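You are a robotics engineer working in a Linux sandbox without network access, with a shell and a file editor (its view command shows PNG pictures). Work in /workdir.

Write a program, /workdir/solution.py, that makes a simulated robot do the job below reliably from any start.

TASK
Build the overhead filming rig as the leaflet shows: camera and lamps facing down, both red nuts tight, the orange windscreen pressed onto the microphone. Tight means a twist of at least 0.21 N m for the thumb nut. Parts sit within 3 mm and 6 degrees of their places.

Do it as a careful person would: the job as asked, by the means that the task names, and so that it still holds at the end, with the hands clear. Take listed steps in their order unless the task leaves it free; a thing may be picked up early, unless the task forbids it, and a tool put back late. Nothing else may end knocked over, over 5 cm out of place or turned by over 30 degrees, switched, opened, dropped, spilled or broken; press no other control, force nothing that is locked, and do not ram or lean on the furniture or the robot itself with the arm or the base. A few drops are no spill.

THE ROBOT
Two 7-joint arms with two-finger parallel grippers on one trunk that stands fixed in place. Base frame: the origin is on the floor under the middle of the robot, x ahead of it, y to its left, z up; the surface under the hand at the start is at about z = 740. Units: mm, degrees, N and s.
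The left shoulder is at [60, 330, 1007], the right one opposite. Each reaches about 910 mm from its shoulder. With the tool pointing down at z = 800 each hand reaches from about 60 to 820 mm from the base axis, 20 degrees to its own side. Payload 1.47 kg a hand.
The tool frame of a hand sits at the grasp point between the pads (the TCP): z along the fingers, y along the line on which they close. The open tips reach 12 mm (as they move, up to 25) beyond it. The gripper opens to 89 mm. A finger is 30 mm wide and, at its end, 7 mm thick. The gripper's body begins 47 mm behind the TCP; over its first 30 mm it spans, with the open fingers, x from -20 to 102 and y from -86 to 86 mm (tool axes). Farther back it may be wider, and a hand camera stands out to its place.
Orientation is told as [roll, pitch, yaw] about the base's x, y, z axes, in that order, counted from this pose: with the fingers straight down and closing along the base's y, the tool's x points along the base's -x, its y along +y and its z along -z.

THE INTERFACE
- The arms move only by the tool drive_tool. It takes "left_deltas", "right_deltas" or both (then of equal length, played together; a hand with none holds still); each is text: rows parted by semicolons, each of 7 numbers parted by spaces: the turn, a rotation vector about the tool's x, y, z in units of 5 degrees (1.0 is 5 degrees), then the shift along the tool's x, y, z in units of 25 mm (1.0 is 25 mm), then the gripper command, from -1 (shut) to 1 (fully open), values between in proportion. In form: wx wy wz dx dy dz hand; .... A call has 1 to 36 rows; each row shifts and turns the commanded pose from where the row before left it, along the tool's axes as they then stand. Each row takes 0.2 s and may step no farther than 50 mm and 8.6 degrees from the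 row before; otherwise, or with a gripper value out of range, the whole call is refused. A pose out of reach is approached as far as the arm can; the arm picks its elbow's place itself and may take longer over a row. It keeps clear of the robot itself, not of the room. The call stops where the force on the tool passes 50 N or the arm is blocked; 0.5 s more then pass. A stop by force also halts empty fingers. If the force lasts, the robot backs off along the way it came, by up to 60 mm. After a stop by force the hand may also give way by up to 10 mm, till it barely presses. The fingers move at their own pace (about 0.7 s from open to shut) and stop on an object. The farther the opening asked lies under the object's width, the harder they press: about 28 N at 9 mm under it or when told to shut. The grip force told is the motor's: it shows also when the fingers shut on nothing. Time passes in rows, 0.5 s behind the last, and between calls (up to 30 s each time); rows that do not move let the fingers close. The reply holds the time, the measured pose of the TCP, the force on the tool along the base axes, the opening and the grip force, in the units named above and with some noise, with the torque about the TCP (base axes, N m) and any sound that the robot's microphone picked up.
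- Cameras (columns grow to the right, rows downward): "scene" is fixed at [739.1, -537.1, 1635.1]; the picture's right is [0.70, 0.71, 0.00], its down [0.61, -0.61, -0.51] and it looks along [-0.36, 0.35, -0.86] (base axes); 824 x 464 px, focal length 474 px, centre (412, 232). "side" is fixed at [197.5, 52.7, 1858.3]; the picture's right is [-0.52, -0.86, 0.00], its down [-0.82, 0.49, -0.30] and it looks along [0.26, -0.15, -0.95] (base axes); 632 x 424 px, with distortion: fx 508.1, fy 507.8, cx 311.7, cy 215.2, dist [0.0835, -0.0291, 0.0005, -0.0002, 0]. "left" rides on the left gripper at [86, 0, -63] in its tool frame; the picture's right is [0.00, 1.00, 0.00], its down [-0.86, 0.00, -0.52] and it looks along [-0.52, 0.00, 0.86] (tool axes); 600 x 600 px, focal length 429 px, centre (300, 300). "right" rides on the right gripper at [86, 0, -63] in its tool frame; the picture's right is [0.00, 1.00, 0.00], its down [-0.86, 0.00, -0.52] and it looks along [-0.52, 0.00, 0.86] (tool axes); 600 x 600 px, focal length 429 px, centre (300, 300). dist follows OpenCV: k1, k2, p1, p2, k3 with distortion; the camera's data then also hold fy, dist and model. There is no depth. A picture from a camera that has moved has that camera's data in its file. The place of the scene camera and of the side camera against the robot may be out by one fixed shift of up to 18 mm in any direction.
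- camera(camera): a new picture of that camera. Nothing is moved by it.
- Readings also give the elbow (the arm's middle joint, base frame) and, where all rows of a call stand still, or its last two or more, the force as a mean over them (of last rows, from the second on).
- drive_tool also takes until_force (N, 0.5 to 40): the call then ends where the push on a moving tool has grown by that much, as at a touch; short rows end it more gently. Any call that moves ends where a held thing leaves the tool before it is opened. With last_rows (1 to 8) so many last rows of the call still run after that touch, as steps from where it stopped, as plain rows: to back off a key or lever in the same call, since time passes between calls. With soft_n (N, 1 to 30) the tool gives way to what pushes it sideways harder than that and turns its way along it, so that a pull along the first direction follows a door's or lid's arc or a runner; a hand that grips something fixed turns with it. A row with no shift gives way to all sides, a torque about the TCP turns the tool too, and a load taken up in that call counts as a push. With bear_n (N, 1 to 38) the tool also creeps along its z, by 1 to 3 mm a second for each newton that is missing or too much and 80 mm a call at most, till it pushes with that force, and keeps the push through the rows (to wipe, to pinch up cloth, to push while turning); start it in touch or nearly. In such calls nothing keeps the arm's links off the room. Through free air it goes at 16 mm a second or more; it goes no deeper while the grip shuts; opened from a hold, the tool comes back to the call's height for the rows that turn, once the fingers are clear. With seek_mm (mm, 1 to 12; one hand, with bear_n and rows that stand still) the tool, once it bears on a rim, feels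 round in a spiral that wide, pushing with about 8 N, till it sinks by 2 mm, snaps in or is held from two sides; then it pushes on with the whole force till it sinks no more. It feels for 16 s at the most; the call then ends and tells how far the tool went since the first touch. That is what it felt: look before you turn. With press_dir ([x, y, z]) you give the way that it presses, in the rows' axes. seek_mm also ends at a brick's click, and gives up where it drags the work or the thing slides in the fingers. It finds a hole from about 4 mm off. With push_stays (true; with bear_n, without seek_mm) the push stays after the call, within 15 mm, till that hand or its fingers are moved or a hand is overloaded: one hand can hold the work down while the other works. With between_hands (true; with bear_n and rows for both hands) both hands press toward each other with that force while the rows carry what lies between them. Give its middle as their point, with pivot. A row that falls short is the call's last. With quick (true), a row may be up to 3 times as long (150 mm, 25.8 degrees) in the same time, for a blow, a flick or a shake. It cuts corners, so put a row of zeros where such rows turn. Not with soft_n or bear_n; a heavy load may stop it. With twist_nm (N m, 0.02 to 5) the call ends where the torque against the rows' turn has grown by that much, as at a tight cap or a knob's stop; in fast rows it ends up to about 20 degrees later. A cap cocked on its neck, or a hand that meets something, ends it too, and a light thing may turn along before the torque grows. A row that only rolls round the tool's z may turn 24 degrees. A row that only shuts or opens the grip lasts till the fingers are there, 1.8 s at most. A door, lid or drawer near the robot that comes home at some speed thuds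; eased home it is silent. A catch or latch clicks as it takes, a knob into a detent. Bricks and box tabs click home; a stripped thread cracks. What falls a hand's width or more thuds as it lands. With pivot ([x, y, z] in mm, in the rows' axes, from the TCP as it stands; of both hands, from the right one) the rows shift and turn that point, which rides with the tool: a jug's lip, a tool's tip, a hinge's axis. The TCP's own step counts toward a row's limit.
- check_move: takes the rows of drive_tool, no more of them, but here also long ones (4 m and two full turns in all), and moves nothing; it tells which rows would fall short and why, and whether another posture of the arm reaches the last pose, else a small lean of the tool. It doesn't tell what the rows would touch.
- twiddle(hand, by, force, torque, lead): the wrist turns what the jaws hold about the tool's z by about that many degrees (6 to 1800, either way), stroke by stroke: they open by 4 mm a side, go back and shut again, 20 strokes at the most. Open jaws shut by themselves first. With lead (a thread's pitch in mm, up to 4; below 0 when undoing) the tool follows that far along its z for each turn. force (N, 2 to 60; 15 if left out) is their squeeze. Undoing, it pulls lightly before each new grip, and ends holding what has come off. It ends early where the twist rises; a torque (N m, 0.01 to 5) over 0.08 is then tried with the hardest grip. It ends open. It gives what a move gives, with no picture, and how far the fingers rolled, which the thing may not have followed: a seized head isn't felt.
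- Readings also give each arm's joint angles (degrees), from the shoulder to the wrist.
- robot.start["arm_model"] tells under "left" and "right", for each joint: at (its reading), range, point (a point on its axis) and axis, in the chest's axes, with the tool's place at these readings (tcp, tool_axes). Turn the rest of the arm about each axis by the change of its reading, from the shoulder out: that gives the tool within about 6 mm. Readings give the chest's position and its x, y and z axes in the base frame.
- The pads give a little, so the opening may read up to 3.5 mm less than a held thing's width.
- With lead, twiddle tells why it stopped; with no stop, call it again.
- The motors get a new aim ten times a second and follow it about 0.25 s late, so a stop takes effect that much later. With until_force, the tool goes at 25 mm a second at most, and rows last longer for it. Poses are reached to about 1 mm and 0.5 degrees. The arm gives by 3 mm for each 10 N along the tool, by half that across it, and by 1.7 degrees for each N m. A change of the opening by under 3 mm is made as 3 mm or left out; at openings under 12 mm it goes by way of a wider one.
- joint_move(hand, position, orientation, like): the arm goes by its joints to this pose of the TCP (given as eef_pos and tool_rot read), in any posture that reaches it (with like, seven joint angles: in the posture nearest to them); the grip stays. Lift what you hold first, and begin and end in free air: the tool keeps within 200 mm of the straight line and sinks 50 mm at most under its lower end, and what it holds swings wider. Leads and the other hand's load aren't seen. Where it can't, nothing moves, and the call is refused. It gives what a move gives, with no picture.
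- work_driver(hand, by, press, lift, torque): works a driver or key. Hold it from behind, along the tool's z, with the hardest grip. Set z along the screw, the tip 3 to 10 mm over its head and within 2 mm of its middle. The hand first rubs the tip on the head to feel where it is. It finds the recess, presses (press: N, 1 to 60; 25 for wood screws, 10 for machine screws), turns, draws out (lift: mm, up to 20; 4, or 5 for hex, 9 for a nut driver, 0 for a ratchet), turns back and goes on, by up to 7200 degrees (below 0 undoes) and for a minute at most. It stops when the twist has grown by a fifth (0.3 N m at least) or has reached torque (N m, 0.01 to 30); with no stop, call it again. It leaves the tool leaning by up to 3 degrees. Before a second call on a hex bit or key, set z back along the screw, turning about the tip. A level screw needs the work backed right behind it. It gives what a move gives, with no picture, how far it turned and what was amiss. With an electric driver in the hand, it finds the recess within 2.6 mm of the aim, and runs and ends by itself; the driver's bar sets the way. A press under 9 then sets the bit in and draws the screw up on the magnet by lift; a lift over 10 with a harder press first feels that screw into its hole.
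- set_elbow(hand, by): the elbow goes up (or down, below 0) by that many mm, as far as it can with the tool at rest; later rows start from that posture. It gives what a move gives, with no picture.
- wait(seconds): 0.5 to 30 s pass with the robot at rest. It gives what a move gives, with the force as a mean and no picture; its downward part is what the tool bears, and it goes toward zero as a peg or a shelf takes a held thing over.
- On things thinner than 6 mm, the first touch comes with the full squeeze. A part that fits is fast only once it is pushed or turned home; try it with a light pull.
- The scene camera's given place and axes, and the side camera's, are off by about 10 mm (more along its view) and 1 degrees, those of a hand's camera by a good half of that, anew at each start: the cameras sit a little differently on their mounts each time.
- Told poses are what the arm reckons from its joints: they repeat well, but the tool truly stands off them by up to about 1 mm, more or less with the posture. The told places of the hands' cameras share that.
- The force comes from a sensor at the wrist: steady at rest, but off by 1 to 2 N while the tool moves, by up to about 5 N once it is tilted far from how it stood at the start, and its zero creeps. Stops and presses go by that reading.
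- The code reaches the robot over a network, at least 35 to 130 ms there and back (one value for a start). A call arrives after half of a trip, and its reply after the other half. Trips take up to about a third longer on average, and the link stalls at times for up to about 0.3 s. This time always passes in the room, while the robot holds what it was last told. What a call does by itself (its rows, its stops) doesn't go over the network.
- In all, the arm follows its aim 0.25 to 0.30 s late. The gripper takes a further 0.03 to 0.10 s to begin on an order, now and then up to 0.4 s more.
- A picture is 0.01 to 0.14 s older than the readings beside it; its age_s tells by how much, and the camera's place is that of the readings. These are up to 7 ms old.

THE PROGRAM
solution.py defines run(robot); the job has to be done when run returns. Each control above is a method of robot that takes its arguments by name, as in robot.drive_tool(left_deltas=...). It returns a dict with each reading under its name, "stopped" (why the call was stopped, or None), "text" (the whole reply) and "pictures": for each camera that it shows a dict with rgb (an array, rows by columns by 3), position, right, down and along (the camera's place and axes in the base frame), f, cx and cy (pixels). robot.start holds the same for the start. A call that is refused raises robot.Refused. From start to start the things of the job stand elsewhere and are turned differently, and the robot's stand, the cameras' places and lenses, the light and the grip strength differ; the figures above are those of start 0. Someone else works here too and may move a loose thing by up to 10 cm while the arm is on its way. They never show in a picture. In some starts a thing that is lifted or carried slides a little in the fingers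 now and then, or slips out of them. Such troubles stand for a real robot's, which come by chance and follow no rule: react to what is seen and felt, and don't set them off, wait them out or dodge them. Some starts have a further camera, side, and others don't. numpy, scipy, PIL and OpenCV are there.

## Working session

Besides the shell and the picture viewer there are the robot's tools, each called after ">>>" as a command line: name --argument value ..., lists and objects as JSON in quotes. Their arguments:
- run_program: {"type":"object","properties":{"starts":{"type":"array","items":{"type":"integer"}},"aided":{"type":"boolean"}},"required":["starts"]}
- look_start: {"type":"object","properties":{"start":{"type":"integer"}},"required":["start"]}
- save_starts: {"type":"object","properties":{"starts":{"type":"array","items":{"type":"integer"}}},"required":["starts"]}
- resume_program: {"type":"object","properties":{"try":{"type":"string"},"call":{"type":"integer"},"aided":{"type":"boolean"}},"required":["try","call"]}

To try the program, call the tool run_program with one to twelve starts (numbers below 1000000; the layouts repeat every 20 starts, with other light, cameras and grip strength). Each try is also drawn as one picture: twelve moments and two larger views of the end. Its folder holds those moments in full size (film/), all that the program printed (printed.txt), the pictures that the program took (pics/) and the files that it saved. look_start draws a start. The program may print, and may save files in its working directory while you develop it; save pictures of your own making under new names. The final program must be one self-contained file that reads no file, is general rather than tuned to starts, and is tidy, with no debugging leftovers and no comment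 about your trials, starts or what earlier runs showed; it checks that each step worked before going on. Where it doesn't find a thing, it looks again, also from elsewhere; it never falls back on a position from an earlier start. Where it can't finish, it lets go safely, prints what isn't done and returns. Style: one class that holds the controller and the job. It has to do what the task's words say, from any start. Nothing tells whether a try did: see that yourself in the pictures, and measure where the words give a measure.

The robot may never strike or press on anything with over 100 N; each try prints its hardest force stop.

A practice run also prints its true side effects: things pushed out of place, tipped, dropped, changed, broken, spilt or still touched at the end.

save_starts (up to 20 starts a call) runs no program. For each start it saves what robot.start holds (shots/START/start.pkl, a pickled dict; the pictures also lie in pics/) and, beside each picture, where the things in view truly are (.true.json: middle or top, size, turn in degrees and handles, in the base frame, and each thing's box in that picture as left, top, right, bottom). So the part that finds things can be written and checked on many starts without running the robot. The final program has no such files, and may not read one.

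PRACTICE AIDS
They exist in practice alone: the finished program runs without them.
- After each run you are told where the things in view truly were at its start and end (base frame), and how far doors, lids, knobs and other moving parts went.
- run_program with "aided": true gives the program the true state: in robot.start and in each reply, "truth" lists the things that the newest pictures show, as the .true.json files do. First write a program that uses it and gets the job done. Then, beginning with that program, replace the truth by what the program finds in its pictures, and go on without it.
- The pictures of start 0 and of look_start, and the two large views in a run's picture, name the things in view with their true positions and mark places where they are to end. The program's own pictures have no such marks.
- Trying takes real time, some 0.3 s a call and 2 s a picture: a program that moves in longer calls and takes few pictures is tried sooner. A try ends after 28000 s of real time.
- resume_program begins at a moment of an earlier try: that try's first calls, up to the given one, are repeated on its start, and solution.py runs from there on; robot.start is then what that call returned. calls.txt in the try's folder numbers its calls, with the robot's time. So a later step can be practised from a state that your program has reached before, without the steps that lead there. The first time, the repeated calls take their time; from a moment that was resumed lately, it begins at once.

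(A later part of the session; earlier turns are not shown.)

```bash
cd /workdir; wc -l src/*.py; cat src/c_job.py
```

```text
  407 src/a_geometry.py
  418 src/b_vision.py
  857 src/c_job.py
 1682 total
# ---------------------------------------------------------------- the job

STOCK = {
    "left": {"frame tray": 1, "bridge": 1, "post": 2, "microphone": 1, "windscreen": 1, "nut": 2},
    "right": {"camera tray": 1, "recorder": 1, "diffuser": 2, "lamp": 2, "camera": 1, "battery": 1},
}
PARTS = {kind: count for stock in STOCK.values() for kind, count in stock.items() if not kind.endswith("tray")}
HOLDERS = {"post": [(85, 110, 4), (20, 110, 4)], "microphone": [(85, 20, 4)]}

# Ways to hold a part: the hand's turn about the part's z, the width there, the fingertips' least height.
GRIPS = {
    "microphone": [(0, 12, 64.5)],
    "recorder": [(0, 20, 22), (90, 60, 22)],
    "windscreen": [(0, 28, 4)],
    "post": [(0, 20, 127)],
    "bridge": [(90, 69, 9), (0, 49, 9)],
    "nut": [(0, 28, 2)],
    "diffuser": [(0, 42, 17)],
    "lamp": [(0, 40, 19)],
    "camera": [(0, 21, 31.5), (90, 43, 31.5)],
    "battery": [(0, 12, 14), (90, 34, 14)],
}

# How deep a part goes into its seat, and the push that takes it home.
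FITS = {
    "microphone": (24, 12), "recorder": (16, 12), "windscreen": (17, 20), "post": (32, 12), "bridge": (18, 12),
    "nut": (10, 5), "diffuser": (16, 12), "lamp": (16, 12), "camera": (13, 12), "battery": (12, 12),
}
PITCH = 1.25
THREAD = 7.5
TWIST_FELT = 0.06  # N m at which a nut begins to bear
TWIST_LEAST = 0.24
TWIST_AIM = 0.31
SIDE_ROOM = 335.0  # how far to the side of its tray's middle an arm may go


class Setback(Exception):
    """A step went wrong in a way that a new attempt may mend."""


def hold(turn, width, lowest, tilt):
    """The tool's pose on an upright part, leaning by tilt about the line on which the fingers close."""
    slope = np.sin(np.radians(tilt))
    aside = min(8.0, 16 * slope)
    tips = tool_pose((0, 0, lowest + (15 - aside) * slope), (0, tilt, turn))
    return Record(pose=tips @ pose((aside, 0, -finger_reach(width))), width=width, opening=width + 12, tilt=tilt)


def pinch(part, turn, tilt, attitude, scene=()):
    """The firmest hold at this turn and tilt that takes a part where it rests and sets it down in attitude, or None."""
    axes = tool_pose((0, 0, 0), (0, tilt, turn))
    ups = [(place @ axes)[2, :3] for place in (part.pose, attitude)]
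    if any(x < -0.75 or abs(y) > 0.45 or z > -0.37 for x, y, z in ups):
        return None
    points, middle = apply(inverse(axes), skin(part.shape.solids, 1.5)), apply(inverse(axes), part.shape.middle)
    tips = middle + list(itertools.product(np.arange(-42, 43, 1.5), [0], np.arange(-30, 42, 1.5)))
    for up in ups:
        tips = tips[tips @ up - np.abs(up) @ (15, 25, 0) > (points @ up).min() + 1]
    points, holds = points[points[:, 1] > 0], []
    for tip in tips:
        (x, y, _), depth = np.abs(points - tip).T, tip[2] - points[:, 2]
        half = y[(x < 16.5) & (depth > -1.5)].max(initial=0)
        patch = points[(x < 14.5) & (depth > 0.5) & (depth < 25) & (y > half - 0.1)] * [1, 0, 1]
        length = np.linalg.norm(np.ptp(patch, axis=0)) if len(patch) else 0
        if length >= 4.5 and 2 * half < OPEN - 12:
            cost = 12 / min(length, 18) + np.linalg.norm(patch.mean(0) - middle) / 25
            holds += [Record(pose=axes @ pose(tip - finger_reach(2 * half) * UP), width=2 * half,
                             opening=2 * half + play, cost=cost + 1 - play / 12) for play in (12, 6)]
    for grasp in sorted(holds, key=lambda option: option.cost):
        fingers = apply(part.pose @ grasp.pose, skin(finger_solids(grasp.opening), 6.0))
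        if (room(fingers, scene).min() > 0.5 and room(fingers + 3 * UP, scene).min() > 2
                and distance(body_solids(grasp.width), apply(inverse(grasp.pose), part.shape.surface)).min() > 5):
            return grasp
    return None


def headroom(model, place, grasp):
    """How far the hand rises from a hold to be clear of the part."""
    fingers = apply(place @ grasp.pose, skin(finger_solids(grasp.width), 30.0))
    return max(45, apply(place, model.surface)[:, 2].max() - fingers[:, 2].min() + 15)


def seat_pose(seat):
    """Where a part belongs: at an offset on one base, or midway between two."""
    if len(seat.bases) == 1:
        return seat.bases[0].pose @ pose(seat.offset)
    first, second = (apply(base.pose, seat.offset) for base in seat.bases)
    return pose((first + second) / 2, (0, 0, np.degrees(np.arctan2(*(second - first)[1::-1]))))


def proud(part, home):
    """How far the part, at its worst point, stands above where it belongs."""
    home = spun_towards(part.shape, home, heading(inverse(home) @ part.pose))
    return (apply(part.pose, part.shape.surface) - apply(home, part.shape.surface))[:, 2].max()


def vantage(eye, target, turn, mount):
    """The tool pose that puts the camera at eye, looking at target."""
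    along = unit(target - eye)
    down = unit(np.cross(along, pose(rpy=(0, 0, turn))[:3, 1]))
    camera = pose(eye)
    camera[:3, :3] = np.c_[np.cross(down, along), down, along]
    return camera @ inverse(mount)


class RigBuilder:
    """Moves one hand at a time, keeps a model of the scene and fits the parts in the leaflet's order."""

    def __init__(self, robot):
        self.robot, self.reading = robot, robot.start
        self.arms = {hand: self.describe_arm(hand) for hand in HANDS}
        self.arm = self.arms["left"]
        self.scene = []
        self.plate = None
        self.held = None
        self.last_seen = np.array([500.0, 0.0, TABLE])

    def describe_arm(self, hand):
        start = self.robot.start
        model = start["arm_model"][hand]
        chest, tool = pose(start["chest position"]), pose(model["tcp"])
        tool[:3, :3] = Rotation.from_matrix(np.transpose(model["tool_axes"])).as_matrix()
        aim = tool_pose(start[f"{hand}_eef_pos"], start[f"{hand}_tool_rot"])
        return Record(hand=hand, side=SIDE[hand], chest=chest, tool=tool, at=np.array(model["at"]),
                      points=np.array(model["point"]), axes=unit(np.array(model["axis"])),
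                      shoulder=apply(chest, model["point"][0]), aim=aim, opening=OPEN, grey=np.ones(3), limit=np.inf,
                      mount=pose(apply(inverse(aim), start["pictures"][hand]["position"]), CAMERA_TURN),
                      rest=tool_pose((370, 400 * SIDE[hand], 1120), (0, 0, 180)))

    # ------------------------------------------------------------ moving

    def call(self, control, **arguments):
        reply = getattr(self.robot, control)(**arguments)
        self.reading = {**self.reading, **reply}
        if self.held and abs(self.sensed("gripper_width") - self.held.grasp.width) > 4:
            raise Setback(f"the {self.held.kind} slipped in the fingers")
        return reply.get("stopped")

    def sensed(self, name):
        return self.reading[f"{self.arm.hand}_{name}"]

    def tool(self):
        return tool_pose(self.sensed("eef_pos"), self.sensed("tool_rot"))

    def drive(self, path, **options):
        """Plays tool poses as rows, and tells why that stopped, if it did."""
        arm = self.arm
        for first in range(0, len(path), 36):
            rows = []
            for goal in path[first:first + 36]:
                step = inverse(arm.aim) @ goal
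                turn = Rotation.from_matrix(step[:3, :3]).as_rotvec(degrees=True)
                rows.append(" ".join(f"{x:.5f}" for x in (*turn / 5, *step[:3, 3] / 25, 2 * arm.opening / OPEN - 1)))
                arm.aim = goal
            stopped = self.call("drive_tool", **{f"{arm.hand}_deltas": "; ".join(rows)}, **options)
            if stopped or options.keys() & {"soft_n", "bear_n"}:
                arm.aim = self.tool()
            if stopped:
                return stopped
        return None

    def move(self, goal, stride=20.0, **options):
        return self.drive(straight(self.arm.aim, goal, stride), **options)

    def rise(self, height, **options):
        return self.move(shifted(self.arm.aim, height * UP), 12.0, **options)

    def align(self, goal):
        """Comes down to goal in short steps, each making up for the error left by the one before."""
        for height in (6.0, 3.0, 0.0):
            self.arm.aim = self.tool()
            path = straight(self.arm.aim, shifted(goal, height * UP), 12.0, 3.0)
            if self.drive(path + path[-1:] * 2, until_force=10):
                return

    def set_fingers(self, opening):
        self.arm.opening = float(np.clip(opening, 0, OPEN))
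        self.drive([self.arm.aim])
        if opening:
            self.arm.aim = self.tool()

    def jump(self, goal):
        """Goes by the joints, which also puts the elbow on top."""
        arm = self.arm
        joints = postures(arm, [arm.aim, goal])[0]
        try:
            stopped = self.call("joint_move", hand=arm.hand, position=goal[:3, 3].tolist(),
                                orientation=tool_angles(goal).tolist(), like=joints[1].tolist())
            arm.aim = self.tool() if stopped else goal
        except self.robot.Refused:
            stopped = self.drive(sweep(arm, joints))
        if stopped:
            raise Setback("the hand was stopped on its way")

    def clearance(self, arm, tools, opening, load=None, ignored=None):
        """For each tool pose, the room left round the forearm, the hand and the points of its load."""
        scene = [thing for thing in self.scene if thing is not ignored and thing is not self.held]
        joints = linkage(arm, postures(arm, tools)[0])[0]
        clouds = [(np.linspace(joints[:, 3], joints[:, 5], 12, axis=1), 60.0)]
        for cloud, margin in ((skin(finger_solids(opening), 6.0), 0), (skin(body_solids(opening), 14.0), 5), (load, 0)):
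            if cloud is not None:
                clouds.append((np.array([apply(tool, cloud) for tool in tools]), margin))
        gaps = []
        for points, margin in clouds:
            gap = room(points.reshape(-1, 3), scene, 40.0 + margin).reshape(len(tools), -1)
            gap = np.min([gap, points[..., 2] - TABLE, arm.limit - arm.side * points[..., 1]], 0)
            gaps.append(gap.min(1) - margin)
        return np.min(gaps, 0)

    def ways_out(self, tool):
        """Joint waypoints that back the hand off a pose, lift it and draw the arm in, each with its effort."""
        ways, first = [], postures(self.arm, [tool])[0][0]
        for back in (0, 90) if lean(tool) < 165 else (0,):
            start = shifted(tool, -back * unit(tool[:3, 2] * [1, 1, 0]))
            joints, strain = postures(self.arm, [shifted(start, rise * UP) for rise in (0, 50, 110, 190, 280)])
            for level, tuck in itertools.product(range(len(joints)), (0, 1, 2)):
                if back + level == 0 or np.isfinite(strain[level]):
                    lifted = joints[level]
                    tucked = lifted + 0.4 * tuck * ([lifted[0], -30, 0, 105, 0, 80, lifted[6]] - lifted)
                    legs = itertools.compress((joints[0], lifted, tucked), (back, level, tuck))
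                    ways.append((back / 30 + level + 1.6 * tuck, [first, *legs]))
        return ways

    def route(self, goal):
        """Waypoints of the least roundabout way to goal that keeps well clear of the scene."""
        arm, best = self.arm, (np.inf, None)
        load = apply(self.held.in_hand, self.held.shape.surface[::3]) if self.held else None
        opening = self.sensed("gripper_width")
        ends = np.array([arm.aim, goal])
        at_ends = self.clearance(arm, ends, opening, load)
        pairs = itertools.product(self.ways_out(arm.aim), self.ways_out(goal))
        for (_, out), (_, back) in sorted(pairs, key=lambda pair: pair[0][0] + pair[1][0]):
            path = sweep(arm, out + back[::-1])
            from_ends = np.linalg.norm(path[:, None, :3, 3] - ends[:, :3, 3], axis=2)
            wanted = np.minimum((at_ends - 3 + 0.15 * np.maximum(from_ends - 40, 0)).min(1), 30)
            shortfall = (wanted - self.clearance(arm, path, opening, load)).max()
            if shortfall < best[0]:
                best = shortfall, out + back[::-1]
            if shortfall <= 0:
                break
        if best[0] > 15:
            raise Setback("no clear way leads there")
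        waypoints = [joints for leg in itertools.pairwise(best[1]) for joints in stages(arm, *leg)]
        return list(linkage(arm, np.array(waypoints))[2][:-1]) + [goal]

    def travel(self, goal):
        for waypoint in self.route(goal):
            self.jump(waypoint)

    def park(self):
        if np.linalg.norm((self.arm.aim - self.arm.rest)[:3, 3]) > 5:
            self.travel(self.arm.rest)

    def use(self, hand):
        if hand != self.arm.hand:
            self.park()
            self.arm = self.arms[hand]

    # ------------------------------------------------------------ looking

    def look(self):
        arm = self.arm
        self.call("wait", seconds=0.5)
        self.call("camera", camera=arm.hand)
        picture = self.reading["pictures"][arm.hand]
        axes = np.transpose([picture["right"], picture["down"], picture["along"]])
        tool = pose(self.sensed("eef_pos"))
        tool[:3, :3] = Rotation.from_matrix(axes).as_matrix() @ pose(rpy=CAMERA_TURN)[:3, :3].T
        image = cv2.GaussianBlur(np.asarray(picture["rgb"], np.float32), (0, 0), 0.7)
        return Record(image=image, field=edge_field(image), tool=tool, camera=tool @ arm.mount,
                      focal=picture["f"], centre=np.array([picture["cx"], picture["cy"]]) - 0.5,
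                      width=self.sensed("gripper_width"), grey=arm.grey)

    def look_at(self, target, eye, turn=0.0):
        """A picture of target from eye, or from as near to it as the arm comes with ease."""
        arm, eye, target = self.arm, np.array(eye, float), np.array(target, float)
        out = unit((eye - arm.shoulder) * [1, 1, 0])
        eyes = eye + [shift * out + rise * UP for shift in range(-300, 250, 30) for rise in (0, -40, -80, 60, 140)]
        bearing = np.degrees(np.arctan2(out[1], out[0]))
        tools = [vantage(point, target, bearing + 180 + turn, arm.mount) for point in eyes]
        cost = postures(arm, tools)[1] + np.linalg.norm(eyes - eye, axis=1) / 200
        for thing in self.scene:
            local = inverse(thing.pose)
            cost += 0.7 * hidden(thing.shape.solids, apply(local, target + 25 * UP), apply(local, eyes), 5.0)
        cost[self.clearance(arm, tools, arm.opening) < 25] = np.inf
        if not np.isfinite(cost.min()):
            raise Setback("no place to look from is in reach")
        self.travel(tools[cost.argmin()])
        return self.look()

    def pictures(self, centre, sights):
        """Pictures for pairs of a target and an eye, given from centre, as far as the arm gets there."""
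        views = []
        for target, eye in sights:
            with contextlib.suppress(Setback):
                views.append(self.look_at(centre + target, centre + eye))
        return views if len(views) > 1 else []

    def others(self, thing):
< truncated lines 304-556 >
...range(0, 360, 90) if model.period == 180 else (0,):
            lying = pose(rpy=(0, 90, 0)) @ spin(-turn)
            move = move or self.plan_move(part, lying, pinch(make(part.kind, lying), turn, -30, upright))
        if not move:
            self.lose(part)
            raise Setback(f"no hand can take the {part.kind} where it lies")
        return move

    # ------------------------------------------------------------ handling parts

    def grip(self, part, grasp):
        """Comes down round a part, after a close look at it, and shuts the fingers."""
        part.pose = self.handiest(part, part.pose, grasp)
        lift = headroom(part.shape, part.pose, grasp)
        self.set_fingers(grasp.opening)
        self.travel(shifted(part.pose @ grasp.pose, lift * UP))
        if not self.track(part, [self.look()]):
            self.lose(part)
            raise Setback(f"the {part.kind} is no longer where it was")
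        goal = part.pose @ grasp.pose
        self.move(shifted(goal, (lift - 10) * UP))
        met = self.move(shifted(goal, 6 * UP), 5.0, until_force=8)
        if not met:
            self.align(goal)
            self.set_fingers(0)
        if met or abs(self.sensed("gripper_width") - grasp.width) > 3.5:
            self.set_fingers(max(grasp.opening, self.sensed("gripper_width") + 5))
            self.rise(lift)
            self.lose(part)
            raise Setback(f"the fingers missed the {part.kind}")
        part.in_hand = part.as_taken = inverse(grasp.pose)
        self.held, part.grasp, part.origin = part, Record(**vars(grasp)), part.pose

    def pick(self, part, grasp):
        self.grip(part, grasp)
        clear = middle_of(part)[2] + 40
        self.rise(40)
        self.check_hold(self.look())
        if middle_of(part)[2] < clear - 4:
            self.rise(clear - middle_of(part)[2])

    def check_hold(self, view):
        """Measures how the part sits between the fingers."""
        part = self.held
        part.pose = held_pose(part.kind, view.tool @ part.as_taken, view.tool @ part.in_hand, view, self.others(part))
        part.in_hand = inverse(view.tool) @ part.pose
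        part.grasp.pose = inverse(part.in_hand)

    def release(self):
        part, self.held = self.held, None
        part.pose = self.tool() @ part.in_hand
        self.set_fingers(part.grasp.opening)
        self.rise(headroom(part.shape, part.pose, part.grasp))

    def lower(self, depth):
        """Lowers the held part till it touches, and lets go."""
        self.move(shifted(self.arm.aim, -depth * UP), 2.0, until_force=5)
        self.release()

    def put(self, place):
        """Sets the held part down at place."""
        part = self.held
        self.travel(shifted(place @ part.grasp.pose, 45 * UP))
        self.check_hold(self.look())
        self.move(shifted(place @ part.grasp.pose, 35 * UP))
        self.align(shifted(place @ part.grasp.pose, 4 * UP))
        self.lower(14)

    def right(self, part):
        """Moves a part that no hand can fit as it lies, and looks how it has come to rest."""
        move = self.plan_righting(part)
        self.use(move.hand)
        self.pick(part, move.grasp)
        self.put(move.place)
        self.lose(part)
        self.examine(part.kind, ground(self.last_seen[None], self.scene)[0], [part.pose])

    def recover(self):
        """After a setback: puts back what the fingers still hold, or notes it as lost and frees them."""
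        part, self.held = self.held, None
        self.call("wait", seconds=1.0)
        self.arm.aim, width = self.tool(), self.sensed("gripper_width")
        if part and width > 5:
            self.held, part.grasp.width, part.grasp.opening = part, width, width + 12
            self.check_hold(self.look())
            self.put(part.origin)
            self.lose(part)
        elif self.arm.opening == 0:
            self.set_fingers(width + 12)
            self.rise(45, until_force=15)
            if part:
                part.pose = shifted(self.tool() @ part.in_hand, -45 * UP)
                self.lose(part)

    # ------------------------------------------------------------ fitting parts

    def bring(self, seat):
        """Carries the held part over its seat, measures both, and gives the part's pose when home."""
        part, lift = self.held, FITS[self.held.kind][0] + 28
        turn = inverse(seat_pose(seat)) @ self.handiest(part, seat_pose(seat), part.grasp, lift)
        home = seat_pose(seat) @ turn @ part.grasp.pose
        self.travel(shifted(home, lift * UP - 25 * unit(home[:3, 0] * [1, 1, 0])))
        view = self.look()
        self.check_hold(view)
        plate_shows = evidence(self.plate, [view], self.others(self.plate))[1] > 25
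        if plate_shows and not self.track(self.plate, [view]):
            self.relocate(self.plate, self.search_plate())
            raise Setback("the plate is no longer where it was")
        for base in seat.bases:
            if base is not self.plate:
                self.track(base, [view])
        return seat_pose(seat) @ turn

    def shortfall(self, goal):
        """How far the held part stands above where it should stop."""
        return (self.tool() @ self.held.in_hand)[2, 3] - goal[2, 3] - THREAD * (self.held.kind == "nut")

    def insert(self, seat):
        """Puts the held part into its seat, feeling round for it if it lands on the rim."""
        part = self.held
        depth, push = FITS[part.kind]
        entered = {"nut": 2, "bridge": 4}.get(part.kind, depth - 7)
        for reach in (4, 6, 8):
            goal = self.bring(seat)
            home = goal @ part.grasp.pose
            self.align(shifted(home, (depth + 3) * UP))
            self.move(shifted(home, -12 * UP), 3.0, until_force=push, soft_n=3)
            if not -4 < self.shortfall(goal) <= 2:
                self.check_hold(self.look())
            if self.shortfall(goal) > min(entered, 4):
                self.drive([self.arm.aim] * 8, bear_n=max(push, 9), seek_mm=reach, press_dir=(-home[2, :3]).tolist())
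            if -6 < self.shortfall(goal) <= entered:
                return
            self.rise(depth + 28 - self.shortfall(goal), soft_n=5)
        raise Setback(f"the {part.kind} does not go into its seat")

    def stroke(self, arm, nut, place, grasp):
        """The run of clockwise turns round a nut, in degrees, that the arm passes with ease."""
        turns = np.arange(0, 360, 8)
        tools = [place @ spin(-turn) @ grasp.pose for turn in turns]
        easy = (postures(arm, tools)[1] < 1.2) & (self.clearance(arm, tools, grasp.width + 10, ignored=nut) > 1)
        runs = itertools.groupby(zip(np.r_[turns - 360, turns], np.tile(easy, 2)), key=lambda entry: entry[1])
        runs = [[turn for turn, _ in run] for good, run in runs if good]
        return max(runs, key=lambda run: (0 in run, len(run)), default=[0])

    def resting_twist(self):
        twists = []
        for _ in range(3):
            self.call("wait", seconds=0.5)
            twists.append(self.sensed("ft_torque")[2])
        return np.mean(twists)

    def wring(self, path, opening):
        """Turns the gripped nut on in small steps, lets go, and gives the twist that it bore at least twice."""
        idle, twists = self.resting_twist(), []
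        for tool in path:
            self.drive([tool] * 3)
            twists.append(self.sensed("ft_torque")[2] - idle)
            if len(twists) >= 4 and sorted(twists)[-2] > TWIST_AIM:
                break
            if len(twists) >= 10 and max(twists) < TWIST_FELT:
                break
        self.set_fingers(opening)
        drift = np.linspace(0, self.resting_twist() - idle, len(twists))
        return sorted(twists - drift)[-2]

    def tighten(self, seat):
        """Screws the held nut down stroke by stroke, until two slow turns in a row show it tight."""
        nut, self.held = self.held, None
        place, floor = self.tool() @ nut.in_hand, seat_pose(seat)[2, 3]
        nut.pose, grasp = pose(place[:3, 3], (0, 0, heading(place))), hold(*GRIPS["nut"][0], nut.grasp.tilt)
        turns = np.array(self.stroke(self.arm, nut, nut.pose, grasp))
        pace, snug, opening = 8 if grasp.tilt else 24, 0.15 + grasp.tilt / 500, grasp.width + 10

        def at(turn):
            return nut.pose @ spin(-turn) @ grasp.pose

        about_stud = [nut.pose @ spin(-turn) @ inverse(nut.pose) for turn in turns[turns > 0]]
        resists = self.drive([turn @ self.arm.aim for turn in about_stud], twist_nm=snug)
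        turned, proofs = turns[0], 0
        for _ in range(int(9000 / max(np.ptp(turns), 90))):
            self.set_fingers(opening)
            now = wrap(-heading(inverse(nut.pose) @ self.arm.aim @ inverse(grasp.pose)) - turns.mean()) + turns.mean()
            turned += now - turns[0]
            nut.pose[2, 3] = max(place[2, 3] - PITCH * turned / 360, floor)
            back = np.linspace(now, turns[0], int(abs(now - turns[0]) / pace) + 2)
            self.drive(straight(self.arm.aim, at(now), 20.0) + [at(turn) for turn in back[1:]])
            if np.linalg.norm((self.tool() - self.arm.aim)[:3, 3]) > 1.0:
                self.arm.aim = self.tool()
                self.move(at(turns[0]))
            self.set_fingers(0)
            if abs(self.sensed("gripper_width") - grasp.width) > 3.5:
                raise Setback("the fingers missed the nut on its stud")
            if resists:
                twist = self.wring([at(turns[0] + step) for step in range(2, 38, 2)], opening)
                resists, proofs = twist > TWIST_FELT, proofs + 1 if twist > TWIST_LEAST else 0
            else:
                resists = self.drive([at(turn) for turn in np.arange(turns[0], turns[-1] + 1, pace)[1:]], twist_nm=snug)
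            if proofs == 2:
                nut.in_hand, nut.grasp, self.held = inverse(grasp.pose), grasp, nut
                return
        raise Setback("the nut does not get tight")

    def height_in_seat(self, part, seat):
        """Looks how far a released part stands above its seat."""
        view, others, home = self.look(), self.others(part), seat_pose(seat)
        home = spun_towards(part.shape, home, heading(inverse(home) @ part.pose))
        stands = [(0, 0), (2, 0), (5, 0), (9, 0)] + [(9, -4), (9, 4)] * (part.kind == "bridge")
        trials = [make(part.kind, home @ pose(height * UP, (0, pitch, 0))) for height, pitch in stands]
        spread = np.array([0.6, 0.6, 2, 0.5, 0.5, 1 if part.shape.period else 0])
        for trial in trials:
            settle(trial, [view], others, spread, home)
            refine(trial, [view], others, spread, home)
        scores = [support(trial, [view], others) - 0.02 * rank for rank, trial in enumerate(trials)]
        if max(scores) < 0.7 * part.shape.proof:
            self.lose(part)
            raise Setback(f"the {part.kind} did not stay in its seat")
        part.pose = trials[np.argmax(scores)].pose
        return proud(part, home)

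    def advance(self, part, seat):
        """Rights a part, or fits it, or presses it home if it is in its seat already; True once it is home."""
        home, (depth, push) = seat_pose(seat), FITS[part.kind]
        seated = (np.linalg.norm((part.pose - home)[:2, 3]) < 4 and abs(proud(part, home)) < depth - 2
                  and apart(part.shape, home, part.pose) < 10)
        plan = self.plan(part, home)
        if not plan and seated:
            raise Setback(f"no hand reaches the {part.kind} in its seat")
        if not plan:
            self.right(part)
            return False
        self.use(plan.hand)
        if seated:
            self.grip(part, plan.grasp)
            self.move(shifted(self.arm.aim, -(depth + 6) * UP), 3.0, until_force=push + 6, soft_n=3)
            seat.presses += 1
        else:
            self.pick(part, plan.grasp)
            self.insert(seat)
        if part.kind == "nut":
            self.tighten(seat)
        self.release()
        return self.height_in_seat(part, seat) < (4.0 if part.kind == "nut" else 2.0) + 0.7 * min(seat.presses, 3)

    def fit(self, kind, bases, offset):
        """Fits a part of this kind at an offset on its bases, whatever befalls it on the way."""
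        seat, upset, reasons = Record(bases=bases, offset=offset, presses=0), False, []
        for _ in range(14):
            try:
                if upset:
                    self.recover()
                    upset = False
                if kind in self.missing(PARTS) and not self.search(kind, seat_pose(seat)):
                    break
                loose = [thing for thing in self.scene if thing.kind == kind and thing.base is None]
                part = min(loose, key=lambda thing: np.linalg.norm((thing.pose - seat_pose(seat))[:3, 3]))
                if self.advance(part, seat):
                    part.base = bases[0]
                    return part
            except (Setback, self.robot.Refused) as setback:
                upset = True
                reasons.append(str(setback))
                if reasons.count(reasons[-1]) == 5:
                    raise
                print(f"Trying again, as {setback}.")
        raise Setback(f"the {kind} could not be {'found' if kind in self.missing(PARTS) else 'fitted'}")

    def far_first(self, base, offsets):
        return sorted(offsets, key=lambda offset: -apply(base.pose, offset)[0])

    def build(self):
        plate = self.plate
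        microphone = self.fit("microphone", [plate], (100, -70, 0))
        self.fit("recorder", [plate], (-95, -70, 0))
        self.fit("windscreen", [microphone], (0, 0, 63))
        posts = [self.fit("post", [plate], at) for at in self.far_first(plate, [(125, 25, 0), (-125, 25, 0)])]
        bridge = self.fit("bridge", posts, (0, 0, 160))
        for at in self.far_first(bridge, [(125, 0, 8), (-125, 0, 8)]):
            self.fit("nut", [bridge], at)
        diffusers = [self.fit("diffuser", [bridge], at) for at in self.far_first(bridge, [(70, 0, -8), (-70, 0, -8)])]
        for diffuser in diffusers:
            self.fit("lamp", [diffuser], (0, 0, 9))
        camera = self.fit("camera", [bridge], (0, 0, -4))
        self.fit("battery", [camera], (0, 0, 30))

    def withdraw(self):
        """Sets down whatever is still held and takes the hand out of the way."""
        for step in (self.recover, lambda: self.held and self.lower(self.arm.aim[2, 3] - TABLE), self.park):
            with contextlib.suppress(Setback, self.robot.Refused):
                step()

    def work(self):
        try:
            self.survey()
            self.build()
            print("The rig is built.")
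        except Exception as setback:
            done = [thing.kind for thing in self.scene if thing.base]
            left = [f"{count - done.count(kind)} x {kind}" for kind, count in PARTS.items() if count > done.count(kind)]
            print(f"Stopped, as {setback}. Not fitted: {', '.join(left)}.")
        finally:
            self.withdraw()


def run(robot):
    RigBuilder(robot).work()
```

```bash
cd /workdir; sed -n 300,560p src/c_job.py
```

```text
        return [other for other in self.scene if other is not thing]

    def relocate(self, thing, place):
        """Gives a thing a new pose, and with it all that is fitted on it."""
        for rider in self.scene:
            if rider.base is thing:
                self.relocate(rider, place @ inverse(thing.pose) @ rider.pose)
        thing.pose = place

    def track(self, thing, views):
        """Updates a thing's pose from pictures; False if they do not show it about there."""
        others, frame = self.others(thing), pose(thing.pose[:3, 3])
        tipping = {"plate": 0.0, "bridge": 2.0}.get(thing.kind, 0.7)
        spread = np.array([2, 2, 0.7, tipping, tipping, 2.0 * bool(thing.shape.period or lean(thing.pose) > 20)])
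        trials = [make(thing.kind, thing.pose), make(thing.kind, thing.pose)]
        settle(trials[1], views, others, 1.5 * spread, frame)
        for trial in trials:
            refine(trial, views, others, spread, frame)
        scores = [support(trial, views, others) for trial in trials]
        if max(scores) < 0.8 * thing.shape.proof:
            return False
        self.relocate(thing, trials[int(scores[1] > scores[0] + 0.03)].pose)
        return True

    def find_plate(self, view, centre, radius):
        """The plate as it shows in a picture, even through a camera that sits well off its given place."""
        plates = [make("plate", place) for rise in (0, 16, 32)
                  for place in candidates(SHAPES["plate"], [view], TABLE + rise, centre, radius, 1)]
        for plate in plates:
            refine(plate, [view], [], [10, 10, 15, 1.5, 1.5, 3], plate.pose, (10, 7, 5, 5, 3, 2, 1.5))
        plate = max(plates, key=lambda trial: support(trial, [view], []))
        return plate if support(plate, [view], []) > 0.7 else None

    def search_plate(self):
        for x, y in ((530, 20), (480, 170), (480, -130), (640, 20)):
            view = self.look_at((x + 20, y, TABLE), (x, y + 20, 1230))
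            plate = self.find_plate(view, np.array([x, y, TABLE]), 220)
            if plate:
                return pose((*plate.pose[:2, 3], TABLE + 16), (0, 0, heading(plate.pose)))
        raise Setback("the plate is not in sight")

    def calibrate(self, height):
        """Finds how the hand's camera sits, from the plate's printed frame and the fingers."""
        arm, centre = self.arm, apply(self.plate.pose, (0, 15, 0))
        out = unit((centre - arm.shoulder) * [1, 1, 0])
        across = np.cross(UP, out)
        stripes = []
        for offset, turn in ((-30 * out + 50 * across, -75), (110 * out, 0), (-30 * out - 50 * across, 75)):
            view = self.look_at(centre, centre + offset + height * UP, turn)
            plate = self.find_plate(view, centre, 50)
            if not plate:
                raise Setback("the plate is no longer where it was")
            edges = seen_edges(view, plate, [])
            stripes.append(sighting(view, plate.pose, edges[edges[:, 6] > 0], 1.5))
        views = [sight.view for sight in stripes]
        mount, place, _ = hand_eye(stripes, [], arm.mount, plate.pose)
        mount = mount_by_fingers(views, pose(mount[:3, 3], CAMERA_TURN))
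        for reach in (6, 3, 2):
            fingers = []
            for view in views:
                view.camera, edges = view.tool @ mount, finger_edges(view.width)
                fingers.append(sighting(view, view.tool, np.c_[edges, np.zeros(len(edges))], reach))
            mount, place, miss = hand_eye(stripes, fingers, mount, place)
        if miss > 0.5 or sum(len(sight.points) for sight in fingers) < 60:
            raise Setback("the pictures of the plate disagree")
        arm.mount, self.plate.pose = mount, place
        field = apply(place, line((-80, 50, 0), (80, 50, 0))[:, :3])
        arm.grey = np.median(lookup(views[0].image, project(views[0], field)), 0) + 1

    def look_around(self, centre):
        side = self.arm.side
        return self.pictures(centre * [1, 1, 0] + TABLE * UP, [
            ((-60, 0, 0), (-110, 0, 460)), ((-10, 30 * side, 0), (-20, 80 * side, 460)),
            ((70, 0, 0), (110, -70 * side, 460))])

    def rough_poses(self, kind, views, centre):
        if kind == "bridge":
            return bridge_poses(views)
        if kind.endswith("tray"):
            return candidates(SHAPES[kind], views, TABLE, centre, 220, 2)
        trays = [thing for thing in self.scene if thing.kind == "frame tray"]
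        held_upright = [tray.pose @ pose(holder) for tray in trays for holder in HOLDERS.get(kind, [])]
        places = candidates(SHAPES[kind], views, TABLE + 4, centre, 240, 6)
        raised = candidates(SHAPES[kind], views, TABLE + 16, self.plate.pose[:3, 3], 150, 2)
        return held_upright + places + raised

    def upright(self, kind, views, centre):
        """Yields the upright things of a kind that the pictures show and the scene lacks, the clearest first."""
        spread = np.array([8.0, 6, 7, 10, 4, 3]) if kind == "bridge" else STANDING
        trials = [fitted(kind, place, views, self.scene, spread) for place in self.rough_poses(kind, views, centre)]
        ranked = sorted(((support(trial, views, self.scene), trial) for trial in trials), key=lambda entry: -entry[0])
        for score, thing in ranked:
            if score > thing.shape.proof and believable(thing, views, self.scene):
                yield thing

    def missing(self, stock):
        have = [thing.kind for thing in self.scene]
        return {kind: count - have.count(kind) for kind, count in stock.items() if count > have.count(kind)}

    def take_stock(self):
        """Finds the tray on this hand's side of the plate, and the parts on and around it."""
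        side, stock = self.arm.side, STOCK[self.arm.hand]
        corners = apply(self.plate.pose, [(x, y, 0) for x in (-150, 150) for y in (-100, 100)])
        centre = np.array([510, side * ((side * corners[:, 1]).max() + 170), TABLE])
        for offset in ((0, 0, 0), (30, 50 * side, 0), (-30, -30 * side, 0)):
            views = self.look_around(centre + offset)
            if not views:
                continue
            for kind, count in self.missing(stock).items():
                for thing in itertools.islice(self.upright(kind, views, centre), count):
                    self.scene.append(thing)
                    if kind.endswith("tray"):
                        centre, self.arm.limit = thing.pose[:3, 3], side * thing.pose[1, 3] + SIDE_ROOM
            if side < 0 and self.missing({"leaflet": 1}):
                self.scene += leaflet(views, self.scene)
            if not self.missing(stock):
                return

    def survey(self):
        for hand in HANDS:
            self.arm = self.arms[hand]
            self.rise(max(1120 - self.arm.aim[2, 3], 0))
        for hand in reversed(HANDS):
            self.arm = self.arms[hand]
            self.jump(self.arm.rest)
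        self.plate = make("plate", self.search_plate())
        self.scene.append(self.plate)
        for hand in HANDS:
            self.use(hand)
            for height in (340, 310, 380):
                with contextlib.suppress(Setback):
                    self.calibrate(height)
                    break
                self.plate.pose = self.search_plate()
            else:
                raise Setback(f"the {hand} camera could not be calibrated")
            self.take_stock()

    def lose(self, part):
        self.scene, self.last_seen = self.others(part), middle_of(part)

    def face(self, place):
        """Changes hands if place lies well on the other side, and opens the fingers out of the camera's way."""
        if self.arm.side * place[1] < -80:
            self.use(HANDS[self.arm.side > 0])
        self.set_fingers(OPEN)

    def examine(self, kind, spot, guesses=()):
        """Looks at a spot closely from four sides, and adds the part to the scene if it lies there."""
        self.face(spot)
        reach = 190 + 1.6 * np.linalg.norm(SHAPES[kind].half)
        eyes = [apply(spin(turn), (0.57 * reach, 0, 0.82 * reach)) for turn in (0, 90, 180, 270)]
        views = self.pictures(spot, [(15 * UP, eye) for eye in eyes])
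        part = views and stray_part(kind, views, self.scene, spot, guesses)
        if part:
            self.scene.append(part)
        return bool(part)

    def search(self, kind, home):
        """Looks for a part at its seat, round where it was last seen, then all over the table."""
        seated = [shifted(home, height * UP) for height in np.linspace(0, FITS[kind][0], 4)]
        if np.linalg.norm((home[:3, 3] - self.last_seen)[:2]) < 40 and self.examine(kind, home[:3, 3], seated):
            return True
        places = [np.array([x, y, TABLE]) for x in (420, 700) for y in (-380, -130, 130, 380)]
        places.sort(key=lambda place: np.linalg.norm((place - self.last_seen)[:2]))
        for place in [self.last_seen] + places:
            self.face(place)
            views = self.look_around(place)
            if not views:
                continue
            for tray in self.scene:
                if tray.kind.endswith("tray"):
                    self.track(tray, views)
            leads = [(thing.pose[:3, 3], [thing.pose]) for thing in self.upright(kind, views, place)][:1]
            if kind != "bridge":
                leads += [(spot, []) for spot in stray_spots(SHAPES[kind], views, self.scene, place, 3)]
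            if any(self.examine(kind, *lead) for lead in leads):
                return True
        return False

    # ------------------------------------------------------------ choosing holds

    def effort(self, arm, part, places, grasp, lift=0.0):
        """For poses of a part, how hard an arm finds it to hold it there and to rise: infinite if it cannot."""
        tools, lift = np.array(places) @ grasp.pose, max(lift, headroom(part.shape, places[0], grasp))
        slant = np.abs(tools[:, 2, 1])
        cost = postures(arm, tools)[1] + postures(arm, shifted(tools, lift * UP))[1]
        cost += np.where(slant < 0.5, 8 * slant, np.inf)
        for height, wanted in ((3, 4), (lift / 2, 12), (lift, 15)):
            fit = np.isfinite(cost)
            if fit.any():
                gap = self.clearance(arm, shifted(tools[fit], height * UP), grasp.opening, ignored=part)
                cost[fit] += np.where(gap < 2, np.inf, np.maximum(1 - gap / wanted, 0) ** 2)
        return cost

    def handiest(self, part, place, grasp, lift=0.0):
        """Of the poses that leave a part as it is at place, the one that suits the working arm best."""
        places = alike(part.shape, place)
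        return places[self.effort(self.arm, part, places, grasp, lift).argmin()]

    def plan(self, part, home):
        """The hand and the hold with which the part can be both taken and fitted, or None."""
        least, best = np.inf, None
        for tilt in (0, 8, 16, 23, 30, 37, 44):
            for arm, grip in itertools.product(self.arms.values(), GRIPS[part.kind]):
                grasp = hold(*grip, tilt)
                cost = tilt / 25 + (part.kind not in STOCK[arm.hand]) + 0.3 * GRIPS[part.kind].index(grip)
                for place, lift in ((part.pose, 0), (home, FITS[part.kind][0] + 25)):
                    if cost < least:
                        cost += self.effort(arm, part, alike(part.shape, place), grasp, lift).min()
                if part.kind == "nut" and cost < least:
                    cost += 40 / len(self.stroke(arm, part, home, grasp))
                if cost < least:
                    least, best = cost, Record(hand=arm.hand, grasp=grasp)
        return best

    def free_places(self, part, attitude):
        """Poses of the part, resting in this attitude and facing any way, on the barest spots of trays and plate."""
        model, others = part.shape, self.others(part)
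        plane = ground(table_plane(TABLE + 60), others)
        bare = room((plane + 4 * UP).reshape(-1, 3), others).reshape(plane.shape[:2]) > 3.5
        bare &= np.abs(plane[..., 2] - TABLE - 10) < 9.5
        space = 3 * cv2.distanceTransform(bare.astype(np.uint8), cv2.DIST_L2, 5)
        places = []
        while len(places) < 200 and space.max() > 28:
            spot = plane[np.unravel_index(space.argmax(), space.shape)]
            space[np.linalg.norm(plane - spot, axis=2) < 60] = 0
            places += [resting(model, spin(yaw) @ attitude, spot) for yaw in range(0, 360, 20)]
        return [place for place in places if room(apply(place, model.surface) + 4 * UP, others).min() > 3]

    def plan_move(self, part, attitude, onward):
        """A hand, a hold and a free place that bring a part into this attitude, ready for the onward hold."""
        places = self.free_places(part, attitude)
        if not places or not onward:
            return None
        later = np.min([self.effort(arm, part, places, onward) for arm in self.arms.values()], 0)
        least, best = np.inf, None
        for turn, tilt in itertools.product(range(0, 360, 90), np.arange(-180, 180, 7.5)):
            grasp = pinch(part, turn, tilt, attitude, self.others(part))
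            for arm in self.arms.values() if grasp else ():
                cost = later + grasp.cost + self.effort(arm, part, alike(part.shape, part.pose), grasp).min()
                if cost.min() < least:
                    cost[cost < least] += self.effort(arm, part, np.array(places)[cost < least], grasp)
                if cost.min() < least:
                    least, best = cost.min(), Record(hand=arm.hand, grasp=grasp, place=places[cost.argmin()])
        return best

    def plan_righting(self, part):
        """The move that stands a part on a free place, or else lays it down so that the next move can."""
        model, upright = part.shape, np.eye(4)
        part.pose = spun_towards(model, part.pose, np.degrees(np.arctan2(-part.pose[2, 1], -part.pose[2, 0])))
        move = self.plan_move(part, upright, hold(*GRIPS[part.kind][0], 0))
        for turn in range(0, 360, 90) if model.period == 180 else (0,):
            lying = pose(rpy=(0, 90, 0)) @ spin(-turn)
            move = move or self.plan_move(part, lying, pinch(make(part.kind, lying), turn, -30, upright))
        if not move:
            self.lose(part)
            raise Setback(f"no hand can take the {part.kind} where it lies")
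        return move

    # ------------------------------------------------------------ handling parts
```

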